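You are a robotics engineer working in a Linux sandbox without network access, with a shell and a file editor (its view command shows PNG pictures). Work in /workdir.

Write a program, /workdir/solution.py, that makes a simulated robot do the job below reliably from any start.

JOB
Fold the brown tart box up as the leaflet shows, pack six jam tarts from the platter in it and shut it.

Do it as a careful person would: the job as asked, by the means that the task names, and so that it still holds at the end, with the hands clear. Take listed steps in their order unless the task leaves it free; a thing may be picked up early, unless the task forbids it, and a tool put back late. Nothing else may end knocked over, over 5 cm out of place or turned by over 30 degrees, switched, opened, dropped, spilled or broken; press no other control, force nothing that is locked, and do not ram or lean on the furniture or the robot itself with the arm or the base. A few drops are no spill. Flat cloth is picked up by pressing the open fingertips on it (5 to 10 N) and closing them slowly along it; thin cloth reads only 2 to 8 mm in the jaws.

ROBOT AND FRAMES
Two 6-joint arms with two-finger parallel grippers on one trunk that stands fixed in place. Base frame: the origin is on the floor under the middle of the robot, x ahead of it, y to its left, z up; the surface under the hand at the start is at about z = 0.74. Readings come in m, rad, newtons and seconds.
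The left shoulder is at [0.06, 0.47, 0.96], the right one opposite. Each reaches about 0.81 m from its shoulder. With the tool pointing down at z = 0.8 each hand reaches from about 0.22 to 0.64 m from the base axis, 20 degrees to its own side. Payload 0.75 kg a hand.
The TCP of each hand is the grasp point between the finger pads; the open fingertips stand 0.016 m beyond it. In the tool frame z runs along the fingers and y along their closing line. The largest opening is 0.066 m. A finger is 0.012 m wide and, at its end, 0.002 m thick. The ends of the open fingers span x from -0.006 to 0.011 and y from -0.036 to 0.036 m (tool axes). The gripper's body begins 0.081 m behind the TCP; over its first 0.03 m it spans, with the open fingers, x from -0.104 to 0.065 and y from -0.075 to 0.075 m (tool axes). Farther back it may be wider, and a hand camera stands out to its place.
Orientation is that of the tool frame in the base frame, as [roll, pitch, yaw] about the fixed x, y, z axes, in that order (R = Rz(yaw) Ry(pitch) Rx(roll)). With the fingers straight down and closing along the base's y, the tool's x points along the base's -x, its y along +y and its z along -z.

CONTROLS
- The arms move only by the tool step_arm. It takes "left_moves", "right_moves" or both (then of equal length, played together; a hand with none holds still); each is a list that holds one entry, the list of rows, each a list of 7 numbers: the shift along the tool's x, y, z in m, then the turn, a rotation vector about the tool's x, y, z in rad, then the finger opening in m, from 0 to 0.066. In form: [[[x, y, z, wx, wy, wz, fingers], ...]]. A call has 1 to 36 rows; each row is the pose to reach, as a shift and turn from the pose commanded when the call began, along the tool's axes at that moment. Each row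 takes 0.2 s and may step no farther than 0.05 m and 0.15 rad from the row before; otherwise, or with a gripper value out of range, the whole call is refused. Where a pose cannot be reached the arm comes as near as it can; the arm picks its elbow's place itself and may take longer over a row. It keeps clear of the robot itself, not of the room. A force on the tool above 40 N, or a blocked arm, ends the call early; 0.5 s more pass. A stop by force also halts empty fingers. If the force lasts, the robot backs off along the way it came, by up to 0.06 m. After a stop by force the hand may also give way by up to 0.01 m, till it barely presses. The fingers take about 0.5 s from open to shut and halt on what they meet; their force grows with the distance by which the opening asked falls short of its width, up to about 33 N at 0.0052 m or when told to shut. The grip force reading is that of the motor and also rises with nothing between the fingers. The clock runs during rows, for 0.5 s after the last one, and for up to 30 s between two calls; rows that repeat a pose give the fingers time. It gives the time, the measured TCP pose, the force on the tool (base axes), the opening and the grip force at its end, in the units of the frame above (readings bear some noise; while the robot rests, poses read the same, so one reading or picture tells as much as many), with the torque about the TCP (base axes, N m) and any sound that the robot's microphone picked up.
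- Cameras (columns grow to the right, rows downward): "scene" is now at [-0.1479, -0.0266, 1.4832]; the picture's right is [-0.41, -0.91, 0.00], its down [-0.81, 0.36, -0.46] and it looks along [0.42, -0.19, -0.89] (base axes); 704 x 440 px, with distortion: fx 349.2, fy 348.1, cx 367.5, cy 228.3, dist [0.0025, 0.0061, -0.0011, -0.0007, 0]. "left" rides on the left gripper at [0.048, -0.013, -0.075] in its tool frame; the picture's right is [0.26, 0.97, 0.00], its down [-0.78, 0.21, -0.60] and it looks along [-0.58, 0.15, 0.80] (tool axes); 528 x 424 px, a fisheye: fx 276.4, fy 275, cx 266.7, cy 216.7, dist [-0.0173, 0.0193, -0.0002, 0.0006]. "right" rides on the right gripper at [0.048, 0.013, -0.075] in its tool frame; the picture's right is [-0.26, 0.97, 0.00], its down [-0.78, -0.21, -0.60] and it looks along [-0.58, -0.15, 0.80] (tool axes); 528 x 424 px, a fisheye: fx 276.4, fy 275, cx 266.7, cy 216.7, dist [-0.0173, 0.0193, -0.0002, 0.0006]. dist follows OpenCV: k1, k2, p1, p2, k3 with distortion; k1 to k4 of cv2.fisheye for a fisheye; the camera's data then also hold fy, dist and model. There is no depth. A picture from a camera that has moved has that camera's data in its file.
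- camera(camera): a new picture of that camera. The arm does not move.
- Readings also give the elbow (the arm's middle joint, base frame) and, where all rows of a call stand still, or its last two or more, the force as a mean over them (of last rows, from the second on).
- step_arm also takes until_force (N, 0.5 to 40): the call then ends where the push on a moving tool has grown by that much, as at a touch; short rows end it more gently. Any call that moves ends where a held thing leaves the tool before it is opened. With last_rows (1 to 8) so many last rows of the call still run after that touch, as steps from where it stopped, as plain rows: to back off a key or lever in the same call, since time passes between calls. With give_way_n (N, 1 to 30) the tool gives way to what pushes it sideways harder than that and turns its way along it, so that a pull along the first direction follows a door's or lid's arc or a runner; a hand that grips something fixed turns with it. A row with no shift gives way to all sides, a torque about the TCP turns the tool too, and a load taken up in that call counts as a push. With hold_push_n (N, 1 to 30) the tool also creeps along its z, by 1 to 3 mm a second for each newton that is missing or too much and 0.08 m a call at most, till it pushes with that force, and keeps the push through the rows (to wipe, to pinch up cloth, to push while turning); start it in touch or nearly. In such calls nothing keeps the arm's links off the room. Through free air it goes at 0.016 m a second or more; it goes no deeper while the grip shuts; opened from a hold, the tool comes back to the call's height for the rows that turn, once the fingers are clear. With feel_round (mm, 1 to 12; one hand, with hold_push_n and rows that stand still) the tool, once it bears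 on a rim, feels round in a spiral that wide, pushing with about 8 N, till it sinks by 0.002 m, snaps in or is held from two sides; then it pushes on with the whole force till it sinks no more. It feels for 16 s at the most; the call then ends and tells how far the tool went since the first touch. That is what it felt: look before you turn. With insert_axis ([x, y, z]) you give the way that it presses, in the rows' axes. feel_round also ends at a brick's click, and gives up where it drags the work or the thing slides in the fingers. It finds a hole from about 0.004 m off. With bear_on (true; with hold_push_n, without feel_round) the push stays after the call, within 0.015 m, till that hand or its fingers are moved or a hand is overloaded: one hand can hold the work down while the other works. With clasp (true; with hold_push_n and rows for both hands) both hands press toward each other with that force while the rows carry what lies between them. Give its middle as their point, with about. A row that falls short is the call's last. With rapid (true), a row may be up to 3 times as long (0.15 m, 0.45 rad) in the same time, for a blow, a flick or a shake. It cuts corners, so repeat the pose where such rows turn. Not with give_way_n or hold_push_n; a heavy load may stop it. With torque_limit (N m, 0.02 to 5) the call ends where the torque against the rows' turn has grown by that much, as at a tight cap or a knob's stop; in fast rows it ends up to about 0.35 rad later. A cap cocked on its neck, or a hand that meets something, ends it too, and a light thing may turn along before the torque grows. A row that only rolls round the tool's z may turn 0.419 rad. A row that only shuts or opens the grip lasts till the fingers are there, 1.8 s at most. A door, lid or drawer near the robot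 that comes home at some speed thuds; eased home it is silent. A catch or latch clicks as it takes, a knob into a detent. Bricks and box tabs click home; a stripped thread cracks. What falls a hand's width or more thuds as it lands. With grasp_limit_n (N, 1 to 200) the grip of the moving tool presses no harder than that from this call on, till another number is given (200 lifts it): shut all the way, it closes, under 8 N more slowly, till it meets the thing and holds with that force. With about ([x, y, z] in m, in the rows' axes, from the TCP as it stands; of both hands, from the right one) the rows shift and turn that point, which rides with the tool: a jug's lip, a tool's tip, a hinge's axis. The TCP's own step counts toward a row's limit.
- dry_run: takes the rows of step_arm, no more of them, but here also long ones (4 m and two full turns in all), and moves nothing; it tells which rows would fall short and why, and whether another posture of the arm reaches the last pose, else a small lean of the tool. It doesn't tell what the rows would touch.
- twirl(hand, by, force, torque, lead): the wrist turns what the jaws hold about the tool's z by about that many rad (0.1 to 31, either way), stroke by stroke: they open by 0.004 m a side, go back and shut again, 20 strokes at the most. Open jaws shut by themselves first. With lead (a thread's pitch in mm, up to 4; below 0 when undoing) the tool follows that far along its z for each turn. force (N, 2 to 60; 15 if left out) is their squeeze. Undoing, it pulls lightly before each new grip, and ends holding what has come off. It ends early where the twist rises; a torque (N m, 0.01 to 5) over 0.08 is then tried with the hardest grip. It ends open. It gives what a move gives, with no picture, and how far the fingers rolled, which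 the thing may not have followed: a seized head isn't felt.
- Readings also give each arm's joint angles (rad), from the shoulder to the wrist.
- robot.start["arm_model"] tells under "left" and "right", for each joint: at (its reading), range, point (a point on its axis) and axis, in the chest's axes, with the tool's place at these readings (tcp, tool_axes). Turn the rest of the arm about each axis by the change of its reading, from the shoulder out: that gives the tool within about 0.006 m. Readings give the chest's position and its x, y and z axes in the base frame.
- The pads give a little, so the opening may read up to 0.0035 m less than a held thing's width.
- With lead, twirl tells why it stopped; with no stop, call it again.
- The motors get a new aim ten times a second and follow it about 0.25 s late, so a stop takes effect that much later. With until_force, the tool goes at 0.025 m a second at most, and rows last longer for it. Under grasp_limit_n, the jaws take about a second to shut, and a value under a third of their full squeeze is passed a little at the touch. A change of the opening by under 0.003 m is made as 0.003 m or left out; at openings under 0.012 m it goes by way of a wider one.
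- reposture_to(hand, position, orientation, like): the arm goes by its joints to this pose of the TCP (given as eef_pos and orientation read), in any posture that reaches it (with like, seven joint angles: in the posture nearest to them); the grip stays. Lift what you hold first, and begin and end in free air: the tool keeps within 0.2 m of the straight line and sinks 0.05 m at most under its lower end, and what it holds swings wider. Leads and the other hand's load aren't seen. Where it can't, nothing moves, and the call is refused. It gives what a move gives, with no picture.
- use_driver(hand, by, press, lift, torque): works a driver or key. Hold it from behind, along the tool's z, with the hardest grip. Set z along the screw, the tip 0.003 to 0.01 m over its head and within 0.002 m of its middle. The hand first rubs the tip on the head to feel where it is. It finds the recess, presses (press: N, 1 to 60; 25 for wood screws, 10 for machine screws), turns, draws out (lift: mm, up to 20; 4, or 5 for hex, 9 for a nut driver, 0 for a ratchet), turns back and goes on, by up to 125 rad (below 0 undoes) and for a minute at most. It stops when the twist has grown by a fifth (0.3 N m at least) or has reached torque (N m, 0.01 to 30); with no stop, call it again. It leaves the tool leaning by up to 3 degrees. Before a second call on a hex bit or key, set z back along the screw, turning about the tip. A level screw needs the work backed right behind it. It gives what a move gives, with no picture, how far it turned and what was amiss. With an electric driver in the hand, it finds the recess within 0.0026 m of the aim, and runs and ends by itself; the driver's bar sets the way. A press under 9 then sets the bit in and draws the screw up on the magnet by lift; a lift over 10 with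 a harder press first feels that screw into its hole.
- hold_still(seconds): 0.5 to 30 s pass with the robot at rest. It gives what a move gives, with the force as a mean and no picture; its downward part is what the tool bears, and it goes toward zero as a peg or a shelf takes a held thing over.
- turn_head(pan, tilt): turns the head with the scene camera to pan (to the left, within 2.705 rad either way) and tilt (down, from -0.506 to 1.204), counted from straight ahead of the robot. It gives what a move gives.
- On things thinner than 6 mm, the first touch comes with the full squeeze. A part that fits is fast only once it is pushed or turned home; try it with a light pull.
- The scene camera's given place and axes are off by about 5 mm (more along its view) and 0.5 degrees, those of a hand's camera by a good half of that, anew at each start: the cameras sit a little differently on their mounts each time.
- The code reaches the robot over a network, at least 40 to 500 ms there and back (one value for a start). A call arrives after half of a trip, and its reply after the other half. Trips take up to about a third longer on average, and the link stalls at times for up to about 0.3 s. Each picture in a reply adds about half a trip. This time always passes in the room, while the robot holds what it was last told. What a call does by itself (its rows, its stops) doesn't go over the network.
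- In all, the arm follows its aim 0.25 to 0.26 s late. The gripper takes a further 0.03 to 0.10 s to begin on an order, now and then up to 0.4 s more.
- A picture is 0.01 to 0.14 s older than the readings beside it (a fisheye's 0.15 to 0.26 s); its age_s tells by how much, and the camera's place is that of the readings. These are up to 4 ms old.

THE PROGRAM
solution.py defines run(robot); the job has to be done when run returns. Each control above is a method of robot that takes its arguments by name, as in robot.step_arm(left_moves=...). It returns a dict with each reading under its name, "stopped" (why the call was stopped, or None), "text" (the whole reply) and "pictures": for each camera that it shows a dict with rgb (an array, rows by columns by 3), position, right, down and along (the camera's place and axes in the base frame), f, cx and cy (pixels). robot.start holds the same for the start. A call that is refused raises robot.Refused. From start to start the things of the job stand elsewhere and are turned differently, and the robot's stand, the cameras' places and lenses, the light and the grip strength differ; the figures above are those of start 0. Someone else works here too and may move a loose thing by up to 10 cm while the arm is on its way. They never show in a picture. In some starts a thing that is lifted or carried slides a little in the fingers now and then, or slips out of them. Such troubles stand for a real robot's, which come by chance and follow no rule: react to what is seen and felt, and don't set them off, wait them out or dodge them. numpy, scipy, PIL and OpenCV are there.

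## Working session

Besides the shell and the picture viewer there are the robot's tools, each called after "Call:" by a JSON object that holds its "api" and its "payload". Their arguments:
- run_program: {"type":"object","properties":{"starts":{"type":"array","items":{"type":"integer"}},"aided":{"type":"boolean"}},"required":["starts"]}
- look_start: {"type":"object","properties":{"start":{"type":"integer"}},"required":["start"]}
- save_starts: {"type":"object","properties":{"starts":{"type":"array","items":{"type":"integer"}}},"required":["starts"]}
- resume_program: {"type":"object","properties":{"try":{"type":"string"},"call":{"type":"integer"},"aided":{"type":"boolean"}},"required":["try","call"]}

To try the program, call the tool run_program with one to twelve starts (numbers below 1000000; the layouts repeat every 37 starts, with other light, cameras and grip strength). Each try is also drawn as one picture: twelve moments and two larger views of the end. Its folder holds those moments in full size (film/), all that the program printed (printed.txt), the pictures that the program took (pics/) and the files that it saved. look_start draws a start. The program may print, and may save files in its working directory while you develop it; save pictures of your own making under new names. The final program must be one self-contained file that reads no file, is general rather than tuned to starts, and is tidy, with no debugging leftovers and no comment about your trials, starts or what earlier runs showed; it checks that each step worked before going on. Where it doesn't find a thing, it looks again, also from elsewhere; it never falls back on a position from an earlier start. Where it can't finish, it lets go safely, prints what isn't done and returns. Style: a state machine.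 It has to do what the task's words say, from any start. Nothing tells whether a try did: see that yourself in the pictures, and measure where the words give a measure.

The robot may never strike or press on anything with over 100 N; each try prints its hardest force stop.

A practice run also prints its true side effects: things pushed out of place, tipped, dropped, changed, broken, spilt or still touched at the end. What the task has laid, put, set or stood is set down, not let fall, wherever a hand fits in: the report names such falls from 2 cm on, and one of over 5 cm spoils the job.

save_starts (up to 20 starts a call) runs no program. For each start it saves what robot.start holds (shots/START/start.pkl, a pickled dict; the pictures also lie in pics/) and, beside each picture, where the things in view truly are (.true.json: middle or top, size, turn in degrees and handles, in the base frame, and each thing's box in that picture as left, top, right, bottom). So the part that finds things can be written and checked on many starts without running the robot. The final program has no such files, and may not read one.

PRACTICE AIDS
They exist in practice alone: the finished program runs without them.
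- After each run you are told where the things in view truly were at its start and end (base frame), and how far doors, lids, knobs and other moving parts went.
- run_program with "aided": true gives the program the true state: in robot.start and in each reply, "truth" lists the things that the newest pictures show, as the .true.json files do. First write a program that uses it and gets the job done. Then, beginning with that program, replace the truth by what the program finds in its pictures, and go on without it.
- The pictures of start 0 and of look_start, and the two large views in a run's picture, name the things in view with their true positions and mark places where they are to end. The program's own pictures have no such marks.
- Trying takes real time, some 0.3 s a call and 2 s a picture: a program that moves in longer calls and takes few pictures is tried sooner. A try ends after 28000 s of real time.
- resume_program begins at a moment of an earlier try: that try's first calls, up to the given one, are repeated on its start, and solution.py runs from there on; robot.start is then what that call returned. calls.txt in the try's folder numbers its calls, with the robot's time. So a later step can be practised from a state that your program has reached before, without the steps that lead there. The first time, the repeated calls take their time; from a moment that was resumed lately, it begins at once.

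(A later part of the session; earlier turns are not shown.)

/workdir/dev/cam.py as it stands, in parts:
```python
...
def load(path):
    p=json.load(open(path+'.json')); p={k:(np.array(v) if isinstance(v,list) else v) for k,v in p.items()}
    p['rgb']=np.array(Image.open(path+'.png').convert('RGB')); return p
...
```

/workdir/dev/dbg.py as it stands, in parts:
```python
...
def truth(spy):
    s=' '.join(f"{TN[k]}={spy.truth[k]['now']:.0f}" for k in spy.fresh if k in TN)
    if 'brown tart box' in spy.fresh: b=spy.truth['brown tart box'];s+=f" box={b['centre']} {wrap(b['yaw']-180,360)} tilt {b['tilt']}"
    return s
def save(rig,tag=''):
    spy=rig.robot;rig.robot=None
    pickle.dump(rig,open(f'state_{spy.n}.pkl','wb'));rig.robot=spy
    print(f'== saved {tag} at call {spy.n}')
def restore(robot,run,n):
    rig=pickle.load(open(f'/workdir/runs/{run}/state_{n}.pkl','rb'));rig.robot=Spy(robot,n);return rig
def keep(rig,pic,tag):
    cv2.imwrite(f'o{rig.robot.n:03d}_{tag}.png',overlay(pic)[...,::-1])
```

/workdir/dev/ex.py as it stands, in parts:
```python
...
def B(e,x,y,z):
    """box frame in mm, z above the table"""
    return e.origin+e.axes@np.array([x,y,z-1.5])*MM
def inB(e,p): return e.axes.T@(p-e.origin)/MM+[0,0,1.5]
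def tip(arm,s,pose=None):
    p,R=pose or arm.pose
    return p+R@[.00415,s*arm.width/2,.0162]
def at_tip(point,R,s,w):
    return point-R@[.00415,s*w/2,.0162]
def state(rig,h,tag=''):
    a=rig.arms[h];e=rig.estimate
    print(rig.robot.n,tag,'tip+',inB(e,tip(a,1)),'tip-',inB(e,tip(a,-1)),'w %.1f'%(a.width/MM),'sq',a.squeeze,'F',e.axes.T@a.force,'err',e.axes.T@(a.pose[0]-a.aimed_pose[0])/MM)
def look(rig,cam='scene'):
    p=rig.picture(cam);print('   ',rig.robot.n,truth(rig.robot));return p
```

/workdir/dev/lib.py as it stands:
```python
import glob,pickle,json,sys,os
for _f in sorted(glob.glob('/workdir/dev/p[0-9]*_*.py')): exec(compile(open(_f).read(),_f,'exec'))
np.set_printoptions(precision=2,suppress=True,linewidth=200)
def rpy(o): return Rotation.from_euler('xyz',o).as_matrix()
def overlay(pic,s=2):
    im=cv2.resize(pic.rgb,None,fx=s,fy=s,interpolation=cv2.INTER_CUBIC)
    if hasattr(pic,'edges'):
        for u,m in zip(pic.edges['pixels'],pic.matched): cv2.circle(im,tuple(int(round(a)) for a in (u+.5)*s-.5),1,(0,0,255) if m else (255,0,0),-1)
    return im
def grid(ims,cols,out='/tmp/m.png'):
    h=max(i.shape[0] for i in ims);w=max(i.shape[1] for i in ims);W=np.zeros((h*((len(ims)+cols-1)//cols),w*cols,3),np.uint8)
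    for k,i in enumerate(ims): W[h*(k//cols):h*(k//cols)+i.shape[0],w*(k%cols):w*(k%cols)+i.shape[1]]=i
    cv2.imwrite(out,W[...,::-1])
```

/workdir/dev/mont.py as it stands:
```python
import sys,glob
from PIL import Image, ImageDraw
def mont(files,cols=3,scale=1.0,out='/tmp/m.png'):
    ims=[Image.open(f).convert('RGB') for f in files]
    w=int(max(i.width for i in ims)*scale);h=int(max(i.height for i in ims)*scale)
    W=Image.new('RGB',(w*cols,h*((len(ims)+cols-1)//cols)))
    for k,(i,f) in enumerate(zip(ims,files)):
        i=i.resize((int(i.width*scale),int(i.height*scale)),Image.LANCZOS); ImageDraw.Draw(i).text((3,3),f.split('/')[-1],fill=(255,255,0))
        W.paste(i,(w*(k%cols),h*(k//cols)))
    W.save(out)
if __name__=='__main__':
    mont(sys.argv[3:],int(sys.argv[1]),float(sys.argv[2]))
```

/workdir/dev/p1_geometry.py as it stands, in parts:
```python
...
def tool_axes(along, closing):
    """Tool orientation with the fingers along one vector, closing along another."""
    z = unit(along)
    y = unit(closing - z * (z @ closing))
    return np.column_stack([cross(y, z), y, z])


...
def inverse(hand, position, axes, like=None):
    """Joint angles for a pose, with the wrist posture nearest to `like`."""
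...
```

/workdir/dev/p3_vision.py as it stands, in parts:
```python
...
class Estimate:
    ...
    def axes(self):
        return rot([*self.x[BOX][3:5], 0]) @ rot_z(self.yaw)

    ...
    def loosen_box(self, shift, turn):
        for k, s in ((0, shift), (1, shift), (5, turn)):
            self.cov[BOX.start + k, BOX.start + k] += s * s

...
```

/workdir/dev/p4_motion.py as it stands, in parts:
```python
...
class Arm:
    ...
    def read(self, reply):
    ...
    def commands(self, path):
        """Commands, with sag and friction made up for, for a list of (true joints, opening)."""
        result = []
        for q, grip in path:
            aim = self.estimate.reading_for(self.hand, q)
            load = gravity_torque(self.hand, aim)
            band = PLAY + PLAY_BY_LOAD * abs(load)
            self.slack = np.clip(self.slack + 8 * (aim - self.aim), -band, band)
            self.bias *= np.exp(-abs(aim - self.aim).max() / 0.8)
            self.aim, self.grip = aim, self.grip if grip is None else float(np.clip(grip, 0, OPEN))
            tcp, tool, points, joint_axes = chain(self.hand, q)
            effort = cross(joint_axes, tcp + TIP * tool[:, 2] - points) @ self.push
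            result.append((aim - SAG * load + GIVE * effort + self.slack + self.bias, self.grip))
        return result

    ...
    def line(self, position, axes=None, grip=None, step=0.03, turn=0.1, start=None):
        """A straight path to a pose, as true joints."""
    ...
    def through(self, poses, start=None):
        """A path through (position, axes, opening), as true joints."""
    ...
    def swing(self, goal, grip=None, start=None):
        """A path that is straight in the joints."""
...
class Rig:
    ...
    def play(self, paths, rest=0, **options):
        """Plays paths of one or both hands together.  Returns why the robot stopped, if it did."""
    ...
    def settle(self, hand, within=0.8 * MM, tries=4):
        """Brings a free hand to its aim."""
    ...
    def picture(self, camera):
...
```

Call:
{"api": "resume_program", "payload": {"try": "011_start2", "call": 34, "aided": true}}

```text
start 2: the program crashed; ended at 73 s after 24 calls; force stops 0; side effects: none; picture: runs/014_start2/film.png
truly, at the start (base frame, m): brown tart box middle [0.364, -0.248, 0.741], turned -178.0 degrees; jam tart middle [0.324, 0.174, 0.761], turned 148.0 degrees; brown tart box inside top [0.364, -0.249, 0.743], turned -178.0 degrees; jam tart middle [0.498, 0.214, 0.761], turned 138.0 degrees; jam tart middle [0.432, 0.111, 0.761], turned 108.0 degrees; jam tart middle [0.513, 0.132, 0.761], turned 150.0 degrees; jam tart middle [0.408, 0.195, 0.761], turned 125.0 degrees; jam tart middle [0.341, 0.089, 0.761], turned -176.0 degrees; brown tart box wall top middle [0.358, -0.1, 0.741], turned to 0.0 degrees (shut 90.0, open 0.0); brown tart box front wall middle [0.359, -0.124, 0.741], turned to -0.0 degrees (shut 90.0, open 0.0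); brown tart box inner wall middle [0.357, -0.075, 0.741], turned to 0.0 degrees (shut 90.0, open 0.0); brown tart box right front ear middle [0.241, -0.127, 0.741], turned to 0.0 degrees (shut 90.0, open 0.0); brown tart box left front ear middle [0.477, -0.117, 0.741], turned to 0.0 degrees (shut 90.0, open 0.0); brown tart box right side middle [0.246, -0.253, 0.741], turned to 0.0 degrees (shut 90.0, open 0.0); platter middle [0.419, 0.152, 0.745], turned 104.0 degrees; brown tart box left side middle [0.482, -0.243, 0.741], turned to 0.0 degrees (shut 90.0, open 0.0)
truly, at the end (base frame, m): brown tart box middle [0.348, -0.251, 0.742], turned -176.0 degrees; jam tart middle [0.324, 0.174, 0.761], turned 148.0 degrees; brown tart box inside top [0.348, -0.252, 0.743], turned -176.0 degrees; jam tart middle [0.498, 0.214, 0.761], turned 138.0 degrees; jam tart middle [0.432, 0.111, 0.761], turned 108.0 degrees; jam tart middle [0.513, 0.132, 0.761], turned 150.0 degrees; jam tart middle [0.408, 0.195, 0.761], turned 125.0 degrees; jam tart middle [0.341, 0.089, 0.761], turned -176.0 degrees; brown tart box left side middle [0.465, -0.243, 0.741], turned to -0.0 degrees (shut 90.0, open 0.0); brown tart box left back ear middle [0.473, -0.365, 0.742], turned to 0.0 degrees (shut 90.0, open 0.0); brown tart box left front ear middle [0.457, -0.118, 0.742], turned to 0.0 degrees (shut 90.0, open 0.0); brown tart box back wall middle [0.356, -0.374, 0.742], turned to -0.0 degrees (shut 90.0, open 0.0); brown tart box front wall middle [0.339, -0.128, 0.742], turned to 0.0 degrees (shut 90.0, open 0.0); brown tart box wall top middle [0.338, -0.103, 0.742], turned to 0.0 degrees (shut 90.0, open 0.0); brown tart box inner wall middle [0.336, -0.078, 0.742], turned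 to 0.0 degrees (shut 90.0, open 0.0); brown tart box right side middle [0.23, -0.258, 0.742], turned to 0.0 degrees (shut 90.0, open 0.0)
truly, parts that move: brown tart box wall top turns from 90 (shut) to 0 (open) degrees: 0 at the start, 0 to 0 on the way, 0 at the end; brown tart box front wall turns from 90 (shut) to 0 (open) degrees: -0 at the start, -0 to -0 on the way, 0 at the end; brown tart box inner wall turns from 90 (shut) to 0 (open) degrees: 0 at the start, 0 to 0 on the way, 0 at the end; brown tart box right front ear turns from 90 (shut) to 0 (open) degrees: 0 at the start, 0 to 0 on the way, 0 at the end; brown tart box left front ear turns from 90 (shut) to 0 (open) degrees: 0 at the start, 0 to 0 on the way, 0 at the end; brown tart box right side turns from 90 (shut) to 0 (open) degrees: 0 at the start, 0 to 0 on the way, 0 at the end; brown tart box left side turns from 90 (shut) to 0 (open) degrees: 0 at the start, 0 to 0.4 on the way, -0 at the end; brown tart box left back ear turns from 90 (shut) to 0 (open) degrees: 0 at the start, 0 to 0 on the way, 0 at the end
ck ear=0 far front ear=0 back=-0 front=-0 top=0 inner=0 far wing=0 box=[0.35, -0.25, 0.742] 4.0 tilt 0
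47 r0 w57 tip+ [116.31  -0.71   3.97] tip- [105.21  -0.72   3.94] w 11.1 sq 1.3 F [3.48 0.73 2.91] err [-0.79 -0.75  0.43]
    49 far side=-0 far back ear=0 far front ear=0 back=-0 front=0 top=0 inner=0 far wing=0 box=[0.348, -0.25, 0.742] 4.0 tilt 0
50 r3 w57 tip+ [110.56  -0.76   4.18] tip- [110.56  -0.76   4.18] w 0.0 sq 3.2 F [4.08 1.85 1.22] err [-0.88 -0.78 -0.83]
    52 far side=-0 far back ear=0 far front ear=0 back=0 front=0 top=0 inner=0 far wing=0 box=[0.348, -0.25, 0.741] 4.0 tilt 0
53 r8 w57 tip+ [108.36  -1.5    4.18] tip- [108.36  -1.5    4.18] w 0.0 sq 3.3 F [ 3.73  1.15 -0.04] err [-2.74 -1.45 -3.27]
    55 far side=-0 far back ear=0 far front ear=0 back=0 front=0 top=0 inner=0 far wing=0 box=[0.348, -0.25, 0.742] 4.0 tilt 0
56 r16 w56 tip+ [104.72  -3.01   4.64] tip- [104.72  -3.01   4.64] w 0.0 sq 2.9 F [ 3.45  1.19 -2.04] err [-4.93 -2.89 -6.49]
    58 far side=-0 far back ear=0 far front ear=0 back=-0 front=0 top=0 inner=0 near side=0 box=[0.348, -0.251, 0.742] 4.0 tilt 0
Traceback (most recent call last):
  File "solution.py", line 13, in run
    go(-3.3,60);go(-3.3,57,0,grasp_limit_n=5);go(0,57,0);go(3,57,0);go(8,57,0);go(16,56,0);go(30,54,0);a.push*=0;go(30,60,60)
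                                                                                           ~~^^^^^^^^^
  File "solution.py", line 9, in go
    R=R_(roll);rig.play({h:a.line(at_tip(B(e,x,0,z),R,-s,w*MM),R,(w if g is None else g)*MM,step=.003,turn=.03)},rest=3,**k);state(rig,h,f'r{roll} w{w}');look(rig,h)
                           ~~~~~~^^^^^^^^^^^^^^^^^^^^^^^^^^^^^^^^^^^^^^^^^^^^^^^^^^^^^^^^^^^^^^^^^^^^^^^^^^^^^^
  File "/workdir/dev/p4_motion.py", line 101, in line
    return self.through([(p0 + (position - p0) * k / count, r0 @ rot(spin * k / count), grip)
           ~~~~~~~~~~~~^^^^^^^^^^^^^^^^^^^^^^^^^^^^^^^^^^^^^^^^^^^^^^^^^^^^^^^^^^^^^^^^^^^^^^
  File "/workdir/dev/p4_motion.py", line 110, in through
    raise Trouble(f"the {self.hand} hand can't reach {np.round(position, 3)}")
lib.Trouble: the right hand can't reach [ 0.47 -0.25  0.77]
```

```bash
cd /workdir && head -12 runs/014_start2/printed.txt; cd runs/014_start2; python3 ../../dev/mont.py 3 1.0 $(ls pics/*right.png | tail -8 | head -6)
```

```text
35 r-3.3 w66 tip+ [149.53  -0.58   8.32] tip- [83.62 -0.46 11.79] w 66.0 sq 0.1 F [ 1.29  0.96 -1.94] err [ 0.54 -0.55  1.94]
    37 far side=0 far back ear=0 far front ear=0 back=-0 front=-0 top=0 inner=0 near side=-0 box=[0.364, -0.248, 0.742] 2.0 tilt 0
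38 r-3.3 w60 tip+ [142.78  -0.76   6.3 ] tip- [82.78 -0.67  9.72] w 60.1 sq 0.0 F [ 4.15  1.59 -1.64] err [-0.19 -0.72 -0.28]
    40 far side=0 far back ear=0 far front ear=0 back=-0 front=-0 top=0 inner=0 near side=-0 box=[0.364, -0.248, 0.742] 2.0 tilt 0
41 r-3.3 w60 tip+ [140.62  -1.07   1.13] tip- [81.24 -0.93  4.89] w 59.5 sq 0.0 F [-4.31 -3.52 13.01] err [-1.94 -0.97  1.23]
    43 far side=0 far back ear=0 far front ear=0 back=-0 front=-0 top=0 inner=0 near side=-0 box=[0.364, -0.248, 0.742] 2.0 tilt 0
44 r-3.3 w57 tip+ [132.6   -1.04   1.46] tip- [90.07 -0.79  3.89] w 42.6 sq 0.3 F [3.43 0.76 1.94] err [-0.16 -0.92  0.81]
    46 far side=-0 far back ear=0 far front ear=0 back=-0 front=-0 top=0 inner=0 far wing=0 box=[0.35, -0.25, 0.742] 4.0 tilt 0
47 r0 w57 tip+ [116.31  -0.71   3.97] tip- [105.21  -0.72   3.94] w 11.1 sq 1.3 F [3.48 0.73 2.91] err [-0.79 -0.75  0.43]
    49 far side=-0 far back ear=0 far front ear=0 back=-0 front=0 top=0 inner=0 far wing=0 box=[0.348, -0.25, 0.742] 4.0 tilt 0
50 r3 w57 tip+ [110.56  -0.76   4.18] tip- [110.56  -0.76   4.18] w 0.0 sq 3.2 F [4.08 1.85 1.22] err [-0.88 -0.78 -0.83]
    52 far side=-0 far back ear=0 far front ear=0 back=0 front=0 top=0 inner=0 far wing=0 box=[0.348, -0.25, 0.741] 4.0 tilt 0
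```

View /tmp/m.png

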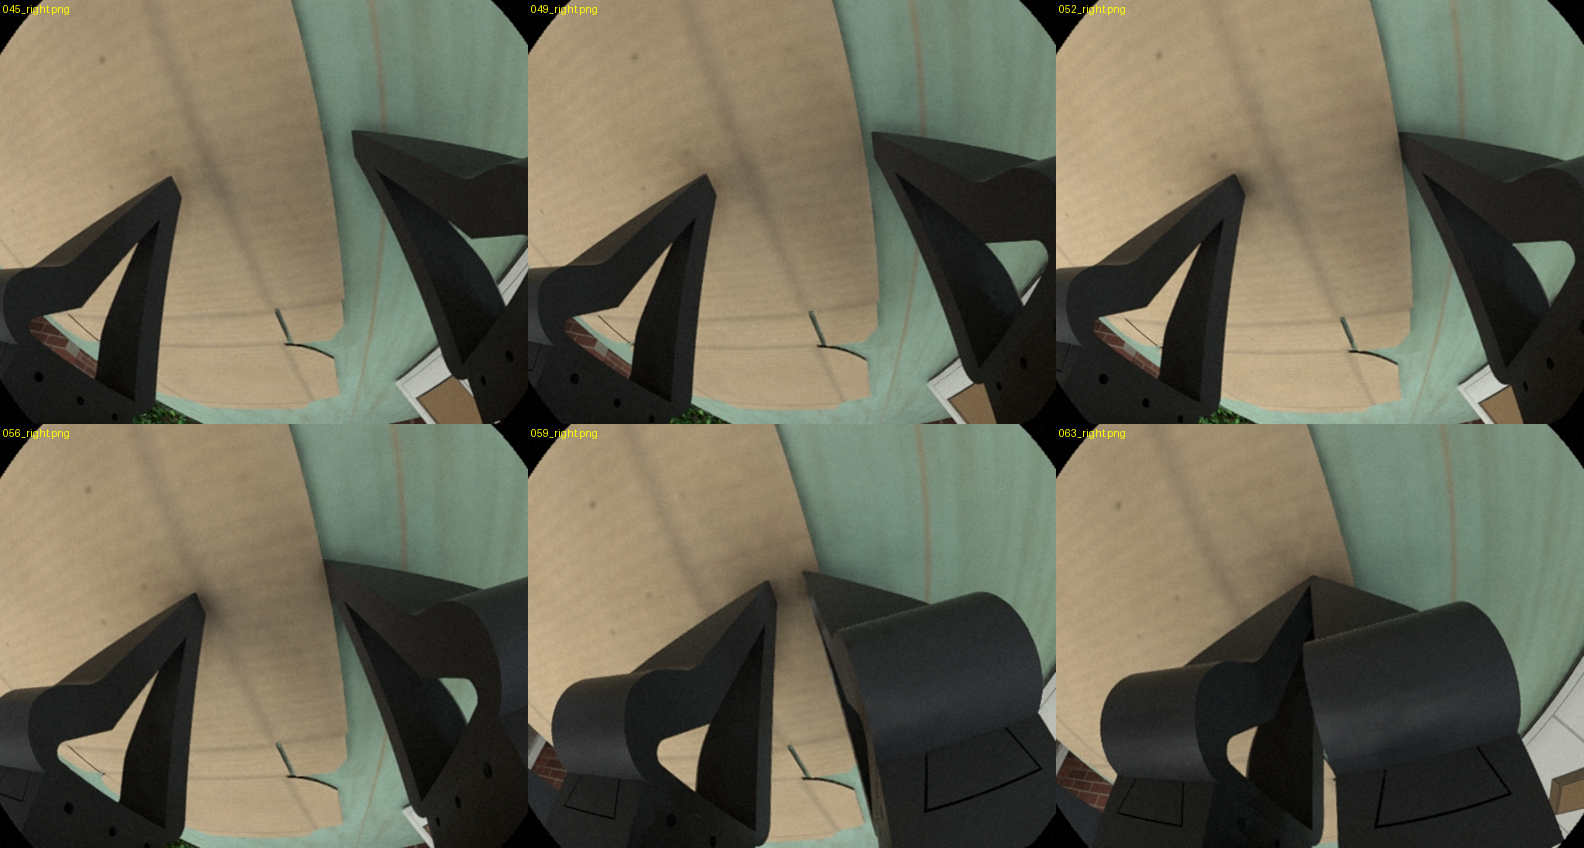

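```bash
cd /workdir && python3 - <<'E'
s=open('dev/p4_motion.py').read()
s=s.replace('''            self.slack = np.clip(self.slack + 8 * (aim - self.aim), -band, band)
''','''            if self.push.any():
                self.slack *= 0.7
            else:
                self.slack = np.clip(self.slack + 8 * (aim - self.aim), -band, band)
''')
open('dev/p4_motion.py','w').write(s)
E
cat > solution.py <<'E'
import sys;sys.path.insert(0,'/workdir/dev')
from ex import *
def run(robot):
    rig=restore(robot,'011_start2',34)
    e=rig.estimate;h='right';a=rig.arms[h];a.push=np.zeros(3)
    out=e.axes@EX;s=1
    def R_(roll): return rot(-e.axes@EY*roll*DEG)@tool_axes(-EZ,s*out)
    def go(roll,w,g=None,z=3.5,x=83,**k):
        R=R_(roll);rig.play({h:a.line(at_tip(B(e,x,0,z),R,-s,w*MM),R,(w if g is None else g)*MM,step=.003,turn=.03)},rest=3,**k);state(rig,h,f'r{roll} w{w}');look(rig,h)
    go(-2.5,66,z=10);a.bias[:]=0
    go(-2.5,61,z=8)
    a.push=-20*EZ
    go(-2.5,61);go(-2.5,58,0,grasp_limit_n=5);go(0,57,0);go(3,57,0);go(8,57,0);go(16,56,0);go(16,60,60)
E
```

```text
(no output)
```

Call:
{"api": "resume_program", "payload": {"try": "011_start2", "call": 34, "aided": true}}

```text
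start 2: the program ran to its end; ended at 76 s after 27 calls; force stops 0; side effects: tart box is still touched; picture: runs/015_start2/film.png
truly, at the start (base frame, m): brown tart box middle [0.364, -0.248, 0.741], turned -178.0 degrees; jam tart middle [0.324, 0.174, 0.761], turned 148.0 degrees; brown tart box inside top [0.364, -0.249, 0.743], turned -178.0 degrees; jam tart middle [0.498, 0.214, 0.761], turned 138.0 degrees; jam tart middle [0.432, 0.111, 0.761], turned 108.0 degrees; jam tart middle [0.513, 0.132, 0.761], turned 150.0 degrees; jam tart middle [0.408, 0.195, 0.761], turned 125.0 degrees; jam tart middle [0.341, 0.089, 0.761], turned -176.0 degrees; brown tart box wall top middle [0.358, -0.1, 0.741], turned to 0.0 degrees (shut 90.0, open 0.0); brown tart box front wall middle [0.359, -0.124, 0.741], turned to -0.0 degrees (shut 90.0, open 0.0); brown tart box inner wall middle [0.357, -0.075, 0.741], turned to 0.0 degrees (shut 90.0, open 0.0); brown tart box right front ear middle [0.241, -0.127, 0.741], turned to 0.0 degrees (shut 90.0, open 0.0); brown tart box left front ear middle [0.477, -0.117, 0.741], turned to 0.0 degrees (shut 90.0, open 0.0); brown tart box right side middle [0.246, -0.253, 0.741], turned to 0.0 degrees (shut 90.0, open 0.0); platter middle [0.419, 0.152, 0.745], turned 104.0 degrees; brown tart box left side middle [0.482, -0.243, 0.741], turned to 0.0 degrees (shut 90.0, open 0.0)
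truly, at the end (base frame, m): brown tart box middle [0.367, -0.246, 0.741], turned -177.0 degrees; jam tart middle [0.324, 0.174, 0.761], turned 148.0 degrees; brown tart box inside top [0.367, -0.248, 0.743], turned -177.0 degrees; jam tart middle [0.498, 0.214, 0.761], turned 138.0 degrees; jam tart middle [0.432, 0.111, 0.761], turned 108.0 degrees; jam tart middle [0.513, 0.132, 0.761], turned 150.0 degrees; jam tart middle [0.408, 0.195, 0.761], turned 125.0 degrees; jam tart middle [0.341, 0.089, 0.761], turned -176.0 degrees; brown tart box left side middle [0.485, -0.241, 0.742], turned to 0.6 degrees (shut 90.0, open 0.0); brown tart box left back ear middle [0.49, -0.364, 0.742], turned to 0.0 degrees (shut 90.0, open 0.0); brown tart box left front ear middle [0.479, -0.116, 0.742], turned to -0.0 degrees (shut 90.0, open 0.0); brown tart box back wall middle [0.372, -0.37, 0.741], turned to 0.0 degrees (shut 90.0, open 0.0); brown tart box front wall middle [0.361, -0.123, 0.742], turned to 0.1 degrees (shut 90.0, open 0.0); brown tart box wall top middle [0.36, -0.098, 0.742], turned to -0.0 degrees (shut 90.0, open 0.0); brown tart box inner wall middle [0.359, -0.074, 0.742], turned to -0.0 degrees (shut 90.0, open 0.0); brown tart box right side middle [0.249, -0.252, 0.742], turned to 0.0 degrees (shut 90.0, open 0.0)
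truly, parts that move: brown tart box wall top turns from 90 (shut) to 0 (open) degrees: 0 at the start, 0 to 0 on the way, -0 at the end; brown tart box front wall turns from 90 (shut) to 0 (open) degrees: -0 at the start, -0 to 0.1 on the way, 0.1 at the end; brown tart box inner wall turns from 90 (shut) to 0 (open) degrees: 0 at the start, 0 to 0 on the way, -0 at the end; brown tart box right front ear turns from 90 (shut) to 0 (open) degrees: 0 at the start, 0 to 0 on the way, 0 at the end; brown tart box left front ear turns from 90 (shut) to 0 (open) degrees: 0 at the start, 0 to 0 on the way, -0 at the end; brown tart box right side turns from 90 (shut) to 0 (open) degrees: 0 at the start, 0 to 0 on the way, 0 at the end; brown tart box left side turns from 90 (shut) to 0 (open) degrees: 0 at the start, 0 to 6.3 on the way, 0.6 at the end; brown tart box left back ear turns from 90 (shut) to 0 (open) degrees: 0 at the start, 0 to 0 on the way, 0 at the end
35 r-2.5 w66 tip+ [150.01  -2.71   7.64] tip- [84.07 -2.4  10.35] w 66.0 sq 0.1 F [ 0.5   0.3  -2.05] err [ 1.01 -2.5   0.44]
    37 far side=0 far back ear=0 far front ear=0 back=-0 front=-0 top=0 inner=0 near side=-0 box=[0.364, -0.248, 0.742] 2.0 tilt 0
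38 r-2.5 w61 tip+ [143.54  -0.93   5.57] tip- [82.6  -0.81  8.32] w 61.0 sq 0.1 F [ 4.26  1.4  -1.65] err [-0.39 -0.86  0.27]
    40 far side=0 far back ear=0 far front ear=0 back=-0 front=-0 top=0 inner=0 near side=-0 box=[0.364, -0.248, 0.742] 2.0 tilt 0
41 r-2.5 w61 tip+ [140.72  -2.24   1.02] tip- [80.19 -2.01  3.96] w 60.6 sq 0.0 F [-5.03 -2.77 10.6 ] err [-2.95 -2.04  0.32]
    43 far side=0 far back ear=0 far front ear=0 back=-0 front=-0 top=0 inner=0 near side=-0 box=[0.364, -0.248, 0.742] 2.0 tilt 0
44 r-2.5 w58 tip+ [140.08  -2.07   1.09] tip- [82.65 -1.85  3.88] w 57.5 sq 7.0 F [-0.59 -1.98  9.6 ] err [-0.55 -1.88  0.26]
    46 far side=0 far back ear=0 far front ear=0 back=0 front=0 top=-0 inner=-0 near side=-0 box=[0.365, -0.248, 0.741] 2.0 tilt 0
47 r0 w57 tip+ [139.97  -2.03   3.29] tip- [82.47 -1.8   4.01] w 57.5 sq 7.0 F [-0.21 -0.29 14.7 ] err [-0.1  -1.91  0.13]
    49 far side=3 far back ear=0 far front ear=0 back=0 front=0 top=-0 inner=-0 near side=-0 box=[0.365, -0.248, 0.741] 2.0 tilt 0
50 r3 w57 tip+ [139.66  -2.08   6.4 ] tip- [82.51 -1.86  4.1 ] w 57.2 sq 6.5 F [ 1.46  0.13 13.65] err [-0.2  -2.03  0.24]
    52 far side=6 far back ear=0 far front ear=0 back=0 front=0 top=-0 inner=-0 near side=-0 box=[0.365, -0.247, 0.741] 2.0 tilt 0
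53 r8 w57 tip+ [128.29  -1.89   9.43] tip- [86.11 -1.78  4.19] w 42.5 sq 1.5 F [-2.84 -1.42 15.61] err [-3.78 -1.76 -0.62]
    55 far side=1 far back ear=0 far front ear=0 back=0 front=0 top=-0 inner=-0 near side=0 box=[0.373, -0.245, 0.741] 2.0 tilt 0
56 r16 w56 tip+ [104.45  -0.49   4.86] tip- [103.68  -0.49   4.66] w 0.8 sq 0.2 F [-1.03  0.43  9.82] err [-5.51 -0.32 -6.33]
    58 far side=1 far back ear=0 far front ear=0 back=0 front=0 top=-0 inner=-0 near side=0 box=[0.38, -0.244, 0.741] 1.0 tilt 0
59 r16 w60 tip+ [142.74  -1.54  21.61] tip- [86.37 -1.28  4.89] w 58.8 sq 0.0 F [2.99 0.09 9.11] err [ 2.55 -1.44  1.41]
    61 far side=1 far back ear=0 far front ear=-0 back=0 front=0 top=-0 inner=-0 near side=0 box=[0.367, -0.246, 0.741] 3.0 tilt 0
```

```bash
cd /workdir && cat > /tmp/a.py <<'E'
import sys;sys.path.insert(0,'/workdir/dev')
from ex import *
rig=pickle.load(open('runs/011_start2/state_34.pkl','rb'));e=rig.estimate;a=rig.arms['right'];q=a.aimed_joints
for roll in range(0,60,8):
    R=rot(-e.axes@EY*roll*DEG)@tool_axes(-EZ,e.axes@EX);q=inverse('right',at_tip(B(e,83,0,3),R,-1,.056),R,q);print(roll,q)
st=pickle.load(open('shots/2/start.pkl','rb'));print(st['arm_model']['right'])
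E
python3 /tmp/a.py
```

```text
0 [0.49 0.73 1.51 0.   0.9  2.01]
8 [ 0.52  0.65  1.65 -0.1   0.71  2.11]
16 [ 0.55  0.6   1.78 -0.26  0.53  2.29]
24 [ 0.58  0.56  1.9  -0.59  0.38  2.63]
32 [ 0.62  0.54  2.   -1.18  0.32  3.24]
40 [ 0.66  0.54  2.09 -1.77  0.39  3.86]
48 [ 0.71  0.56  2.15 -2.09  0.55  4.21]
56 [ 0.75  0.61  2.2  -2.24  0.75  4.4 ]
{'at': [0.90932, 0.31084, 0.0, 1.18717, 0.00262, 1.66539, 0.90181], 'range': [[-3.05433, 3.05433], [-1.81514, 1.22173], [0.0, 0.0], [0.03491, 3.10669], [-3.05433, 3.05433], [-1.8326, 2.19911], [-3.05433, 3.05433]], 'point': [[0.06, -0.47, -0.0481], [0.06, -0.47, 0.0], [0.06, -0.47, 0.0], [0.1512, -0.3529, 0.2674], [0.2737, -0.1955, 0.282], [0.335, -0.1168, 0.2892], [0.3334, -0.1184, 0.1845]], 'axis': [[0.0, 0.0, 1.0], [-0.789, 0.6144, 0.0], [0.0, 0.0, 0.0], [-0.789, 0.6144, 0.0], [0.6127, 0.7869, 0.0727], [-0.7891, 0.6142, 0.0025], [-0.0154, -0.0156, -0.9998]], 'slides': [False, False, False, False, False, False, False], 'tcp': [0.332, -0.1199, 0.0895], 'tool_axes': [[-0.9999, -0.0068, 0.0147], [-0.007, 0.9999, -0.0155], [-0.0146, -0.0156, -0.9998]]}
```

```bash
cd /workdir && cat >> dev/ex.py <<'E'
def relocate(rig,h,sp=(.01,.05)):
    e=rig.estimate;e.loosen_box(*sp);p=rig.picture(h);sh=e.fit(p);keep(rig,p,'loc');print('   fit',rig.robot.n,round(sh,2),len(p.matched),e.origin/MM,round(e.yaw/DEG,1),truth(rig.robot));return p
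E
cat > solution.py <<'E'
import sys;sys.path.insert(0,'/workdir/dev')
from ex import *
def run(robot):
    rig=restore(robot,'011_start2',18)
    e=rig.estimate;h='right';a=rig.arms[h]
    for b in rig.arms.values(): b.push=np.zeros(3)
    s=-1
    def R_(roll): return rot(-e.axes@EY*roll*DEG)@tool_axes(-EZ,s*e.axes@EX)
    def P(roll,w,g=None,z=3.5,x=82):
        R=R_(roll);return at_tip(B(e,x,0,z),R,-s,w*MM),R,(w if g is None else g)*MM
    p,R,_=P(-2.5,66,z=70);rig.play({h:a.swing(inverse(h,p,R))})
    save(rig)
    for N,turn in ((5,.12),(3,.12),(9,.12)):
        relocate(rig,h)
        rig.play({h:a.line(*P(-2.5,66,z=9))},rest=1);rig.settle(h);state(rig,h,'above')
        rig.play({h:a.line(*P(-2.5,66,z=4))});a.push=-20*EZ
        rig.play({h:a.line(*P(-2.5,66))+a.through([P(-2.5,60)]*2)+a.through([P(-2.5,58,0)]*4)},grasp_limit_n=N);state(rig,h,'grip')
        rig.play({h:a.through([P(r,57,0) for r in np.arange(0,30,turn/DEG)])});state(rig,h,'rolled');look(rig,h)
        a.push=np.zeros(3)
        rig.play({h:a.line(*P(25,60,66,z=5))+a.through([P(25,66,z=30)])});look(rig,h)
        rig.play({h:a.line(*P(-2.5,66,z=70))})
        if rig.robot.truth['left side']['now']>3: break
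E
```

```text
(no output)
```

Call:
{"api": "resume_program", "payload": {"try": "011_start2", "call": 18, "aided": true}}

```text
start 2: the program ran to its end; ended at 83 s after 46 calls; force stops 0; side effects: none; picture: runs/016_start2/film.png
truly, at the start (base frame, m): brown tart box middle [0.364, -0.248, 0.741], turned -178.0 degrees; jam tart middle [0.324, 0.174, 0.761], turned 148.0 degrees; brown tart box inside top [0.364, -0.249, 0.743], turned -178.0 degrees; jam tart middle [0.498, 0.214, 0.761], turned 138.0 degrees; jam tart middle [0.432, 0.111, 0.761], turned 108.0 degrees; jam tart middle [0.513, 0.132, 0.761], turned 150.0 degrees; jam tart middle [0.408, 0.195, 0.761], turned 125.0 degrees; jam tart middle [0.341, 0.089, 0.761], turned -176.0 degrees; brown tart box wall top middle [0.358, -0.1, 0.741], turned to 0.0 degrees (shut 90.0, open 0.0); brown tart box front wall middle [0.359, -0.124, 0.741], turned to -0.0 degrees (shut 90.0, open 0.0); brown tart box inner wall middle [0.357, -0.075, 0.741], turned to 0.0 degrees (shut 90.0, open 0.0); brown tart box right front ear middle [0.241, -0.127, 0.741], turned to 0.0 degrees (shut 90.0, open 0.0); brown tart box left front ear middle [0.477, -0.117, 0.741], turned to 0.0 degrees (shut 90.0, open 0.0); brown tart box right side middle [0.246, -0.253, 0.741], turned to 0.0 degrees (shut 90.0, open 0.0); platter middle [0.419, 0.152, 0.745], turned 104.0 degrees; brown tart box left side middle [0.482, -0.243, 0.741], turned to 0.0 degrees (shut 90.0, open 0.0)
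truly, at the end (base frame, m): brown tart box middle [0.353, -0.252, 0.741], turned -176.0 degrees; jam tart middle [0.324, 0.174, 0.761], turned 148.0 degrees; brown tart box inside top [0.353, -0.254, 0.743], turned -176.0 degrees; jam tart middle [0.498, 0.214, 0.761], turned 138.0 degrees; jam tart middle [0.432, 0.111, 0.761], turned 108.0 degrees; jam tart middle [0.513, 0.132, 0.761], turned 150.0 degrees; jam tart middle [0.408, 0.195, 0.761], turned 125.0 degrees; jam tart middle [0.341, 0.089, 0.761], turned -176.0 degrees; brown tart box left side middle [0.471, -0.244, 0.742], turned to 0.1 degrees (shut 90.0, open 0.0); brown tart box left front ear middle [0.462, -0.119, 0.742], turned to 0.1 degrees (shut 90.0, open 0.0); brown tart box left back ear middle [0.479, -0.367, 0.742], turned to 0.1 degrees (shut 90.0, open 0.0); brown tart box front wall middle [0.344, -0.129, 0.742], turned to 0.1 degrees (shut 90.0, open 0.0); brown tart box back wall middle [0.361, -0.375, 0.742], turned to 0.0 degrees (shut 90.0, open 0.0); brown tart box wall top middle [0.343, -0.105, 0.742], turned to -0.0 degrees (shut 90.0, open 0.0); brown tart box inner wall middle [0.341, -0.08, 0.742], turned to -0.0 degrees (shut 90.0, open 0.0); brown tart box right side middle [0.235, -0.261, 0.742], turned to 0.0 degrees (shut 90.0, open 0.0)
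truly, parts that move: brown tart box wall top turns from 90 (shut) to 0 (open) degrees: 0 at the start, 0 to 0 on the way, -0 at the end; brown tart box front wall turns from 90 (shut) to 0 (open) degrees: -0 at the start, -0 to 0.1 on the way, 0.1 at the end; brown tart box inner wall turns from 90 (shut) to 0 (open) degrees: 0 at the start, 0 to 0 on the way, -0 at the end; brown tart box right front ear turns from 90 (shut) to 0 (open) degrees: 0 at the start, 0 to 0 on the way, 0 at the end; brown tart box left front ear turns from 90 (shut) to 0 (open) degrees: 0 at the start, 0 to 0.1 on the way, 0.1 at the end; brown tart box right side turns from 90 (shut) to 0 (open) degrees: 0 at the start, 0 to 0 on the way, 0 at the end; brown tart box left side turns from 90 (shut) to 0 (open) degrees: 0 at the start, 0 to 1.4 on the way, 0.1 at the end; brown tart box back wall turns from 90 (shut) to 0 (open) degrees: -0 at the start, -0 to -0 on the way, 0 at the end
== saved  at call 20
   fit 22 0.99 140 [ 374.15 -249.11  741.51] 3.1 far side=0 far front ear=0 far back ear=0 front=-0 back=-0 top=0 inner=0 near side=0 box=[0.364, -0.248, 0.741] 2.0 tilt 0
24 above tip+ [81.81 -0.12  8.62] tip- [147.73   0.08   5.52] w 66.0 sq 0.2 F [-4.01 -1.98  0.4 ] err [-0.15 -0.01 -0.5 ]
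26 grip tip+ [85.74  0.74  4.03] tip- [137.7    0.94   1.77] w 52.0 sq 6.3 F [ 1.96 -0.81 11.3 ] err [0.73 0.85 0.66]
27 rolled tip+ [88.26  0.78  5.19] tip- [121.63   0.52  21.85] w 37.3 sq 0.0 F [-1.16  0.76 11.  ] err [-2.05  0.74 -3.03]
    29 far side=0 far front ear=0 far back ear=0 front=0 back=-0 top=-0 inner=-0 near side=0 box=[0.367, -0.248, 0.741] 2.0 tilt 0
    32 far side=0 far front ear=0 far back ear=0 front=0 back=-0 top=-0 inner=-0 near side=0 box=[0.358, -0.249, 0.741] 3.0 tilt 0
   fit 35 0.99 135 [ 367.26 -249.9   741.51] 3.3 far side=0 far front ear=0 far back ear=0 front=0 back=-0 top=-0 inner=-0 near side=0 box=[0.358, -0.249, 0.741] 3.0 tilt 0
39 above tip+ [81.59 -0.61  9.19] tip- [147.02  -0.4    6.1 ] w 65.5 sq 0.0 F [ 1.69 -0.2  -2.1 ] err [-0.6  -0.48  0.06]
41 grip tip+ [84.26 -0.34  4.17] tip- [140.51  -0.44   1.73] w 56.3 sq 4.2 F [-0.78  0.35 15.4 ] err [ 1.42 -0.4   0.71]
42 rolled tip+ [88.12 -0.63  5.4 ] tip- [123.11  -0.56  23.28] w 39.3 sq 0.0 F [-2.87  0.67 10.2 ] err [-1.54 -0.5  -2.29]
    44 far side=1 far back ear=0 far front ear=0 front=0 back=0 top=-0 inner=-0 near side=0 box=[0.364, -0.249, 0.741] 3.0 tilt 0
    47 far side=1 far front ear=0 far back ear=0 front=0 back=0 top=-0 inner=-0 near side=0 box=[0.356, -0.25, 0.742] 4.0 tilt 0
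   fit 50 0.99 138 [ 365.1  -250.72  741.52] 3.8 far side=1 far front ear=0 far back ear=0 front=0 back=0 top=-0 inner=-0 near side=0 box=[0.356, -0.25, 0.742] 4.0 tilt 0
55 above tip+ [80.77  0.46  9.72] tip- [146.69   0.27   6.42] w 66.0 sq 0.0 F [-0.05  0.71 -2.4 ] err [-1.11  0.38  0.46]
57 grip tip+ [84.27  1.11  3.93] tip- [138.92   1.15   1.63] w 54.7 sq 9.0 F [ 2.38  2.65 12.3 ] err [0.6  1.03 0.56]
58 rolled tip+ [87.27  1.25  4.97] tip- [124.4    0.92  23.73] w 41.6 sq 0.1 F [-2.77  1.99 13.1 ] err [-1.23  1.13 -2.22]
    60 far side=0 far front ear=0 far back ear=0 front=0 back=0 top=-0 inner=-0 near side=0 box=[0.361, -0.25, 0.741] 3.0 tilt 0
    63 far side=0 far front ear=0 far back ear=0 front=0 back=0 top=-0 inner=-0 near side=0 box=[0.353, -0.252, 0.741] 4.0 tilt 0
```

```bash
cd /workdir && sed -i "s/\['now'\]:.0f}/['now']:.1f}/" dev/dbg.py && cat > solution.py <<'E'
import sys;sys.path.insert(0,'/workdir/dev')
from ex import *
def run(robot):
    rig=restore(robot,'016_start2',20)
    e=rig.estimate;h='right';a=rig.arms[h]
    s=-1
    def R_(roll): return rot(-e.axes@EY*roll*DEG)@tool_axes(-EZ,s*e.axes@EX)
    def P(roll,w,g=None,z=3.5,x=82):
        R=R_(roll);return at_tip(B(e,x,0,z),R,-s,w*MM),R,(w if g is None else g)*MM
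    def brief(tag):
        rig.robot.camera(camera=h);ti,to=inB(e,tip(a,-s)),inB(e,tip(a,s));an=rig.robot.truth['left side']['now']
        print(tag,'dz %.2f'%(to[2]-ti[2]+3),'edge %.2f'%(43.5*np.sin(an*DEG)),'ang',an,'w %.1f'%(a.width/MM),'sq',a.squeeze,'Fz',a.force[2]);return an
    for N in (3,6,10):
        relocate(rig,h)
        rig.play({h:a.line(*P(-3.0,66,z=9))},rest=1);rig.settle(h)
        rig.play({h:a.line(*P(-3.0,66,z=4))});a.push=-25*EZ
        rig.play({h:a.line(*P(-3.0,66))+a.through([P(-3.0,60)]*2)+a.through([P(-3.0,58,0)]*4)},grasp_limit_n=N);brief(f'N{N} grip')
        for r in (-2,-1,0,1,1,1,2,3,4,5,6,8,10,13):
            rig.play({h:a.through([P(r,57,0)])});an=brief(r)
            if a.width<.05: break
        a.push=np.zeros(3)
        rig.play({h:a.line(*P(5,60,66,z=8))+a.through([P(5,66,z=30)])});brief('free')
        rig.play({h:a.line(*P(-2.5,66,z=70))})
E
```

```text
(no output)
```

Call:
{"api": "resume_program", "payload": {"try": "016_start2", "call": 2, "aided": true}}

```text
start 2: the program crashed; ended at 14 s after 10 calls; force stops 0; side effects: none; picture: runs/017_start2/film.png
truly, at the start (base frame, m): brown tart box middle [0.364, -0.248, 0.741], turned -178.0 degrees; jam tart middle [0.324, 0.174, 0.761], turned 148.0 degrees; brown tart box inside top [0.364, -0.249, 0.743], turned -178.0 degrees; jam tart middle [0.498, 0.214, 0.761], turned 138.0 degrees; jam tart middle [0.432, 0.111, 0.761], turned 108.0 degrees; jam tart middle [0.513, 0.132, 0.761], turned 150.0 degrees; jam tart middle [0.408, 0.195, 0.761], turned 125.0 degrees; jam tart middle [0.341, 0.089, 0.761], turned -176.0 degrees; brown tart box wall top middle [0.358, -0.1, 0.741], turned to 0.0 degrees (shut 90.0, open 0.0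); brown tart box front wall middle [0.359, -0.124, 0.741], turned to -0.0 degrees (shut 90.0, open 0.0); brown tart box inner wall middle [0.357, -0.075, 0.741], turned to 0.0 degrees (shut 90.0, open 0.0); brown tart box right front ear middle [0.241, -0.127, 0.741], turned to 0.0 degrees (shut 90.0, open 0.0); brown tart box left front ear middle [0.477, -0.117, 0.741], turned to 0.0 degrees (shut 90.0, open 0.0); brown tart box right side middle [0.246, -0.253, 0.741], turned to 0.0 degrees (shut 90.0, open 0.0); platter middle [0.419, 0.152, 0.745], turned 104.0 degrees; brown tart box left side middle [0.482, -0.243, 0.741], turned to 0.0 degrees (shut 90.0, open 0.0)
truly, at the end (base frame, m): brown tart box middle [0.364, -0.248, 0.741], turned -178.0 degrees; jam tart middle [0.324, 0.174, 0.761], turned 148.0 degrees; brown tart box inside top [0.364, -0.249, 0.743], turned -178.0 degrees; jam tart middle [0.498, 0.214, 0.761], turned 138.0 degrees; jam tart middle [0.432, 0.111, 0.761], turned 108.0 degrees; jam tart middle [0.513, 0.132, 0.761], turned 150.0 degrees; jam tart middle [0.408, 0.195, 0.761], turned 125.0 degrees; jam tart middle [0.341, 0.089, 0.761], turned -176.0 degrees; brown tart box left lid wing middle [0.483, -0.487, 0.741], turned to 0.0 degrees (shut 90.0, open 0.0); brown tart box lid flap middle [0.379, -0.602, 0.741], turned to 0.0 degrees (shut 90.0, open 0.0); brown tart box lid middle [0.374, -0.489, 0.741], turned to 0.0 degrees (shut 90.0, open 0.0); brown tart box left back ear middle [0.487, -0.365, 0.741], turned to 0.0 degrees (shut 90.0, open 0.0); brown tart box right lid wing middle [0.266, -0.496, 0.741], turned to 0.0 degrees (shut 90.0, open 0.0); brown tart box back wall middle [0.369, -0.371, 0.741], turned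 to -0.0 degrees (shut 90.0, open 0.0); brown tart box right back ear middle [0.252, -0.375, 0.741], turned to 0.0 degrees (shut 90.0, open 0.0); leaflet middle [0.723, -0.361, 0.873], turned -107.0 degrees
truly, parts that move: brown tart box wall top turns from 90 (shut) to 0 (open) degrees: 0 at the start, 0 to 0 on the way, 0 at the end; brown tart box front wall turns from 90 (shut) to 0 (open) degrees: -0 at the start, -0 to -0 on the way, -0 at the end; brown tart box inner wall turns from 90 (shut) to 0 (open) degrees: 0 at the start, 0 to 0 on the way, 0 at the end; brown tart box right front ear turns from 90 (shut) to 0 (open) degrees: 0 at the start, 0 to 0 on the way, 0 at the end; brown tart box left front ear turns from 90 (shut) to 0 (open) degrees: 0 at the start, 0 to 0 on the way, 0 at the end; brown tart box right side turns from 90 (shut) to 0 (open) degrees: 0 at the start, 0 to 0 on the way, 0 at the end; brown tart box left side turns from 90 (shut) to 0 (open) degrees: 0 at the start, 0 to 0 on the way, 0 at the end; brown tart box back wall turns from 90 (shut) to 0 (open) degrees: -0 at the start, -0 to -0 on the way, -0 at the end
   fit 22 0.89 225 [ 372.31 -249.11  741.52] 2.7 far wing=0.0 flap=0.0 lid=0.0 near wing=0.0 far back ear=0.0 back=-0.0 box=[0.364, -0.248, 0.741] 2.0 tilt 0
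Traceback (most recent call last):
  File "solution.py", line 17, in run
    rig.play({h:a.line(*P(-3.0,66))+a.through([P(-3.0,60)]*2)+a.through([P(-3.0,58,0)]*4)},grasp_limit_n=N);brief(f'N{N} grip')
                                                                                                            ~~~~~^^^^^^^^^^^^^^
  File "solution.py", line 11, in brief
    rig.robot.camera(camera=h);ti,to=inB(e,tip(a,-s)),inB(e,tip(a,s));an=rig.robot.truth['left side']['now']
                                                                         ~~~~~~~~~~~~~~~^^^^^^^^^^^^^
KeyError: 'left side'
```

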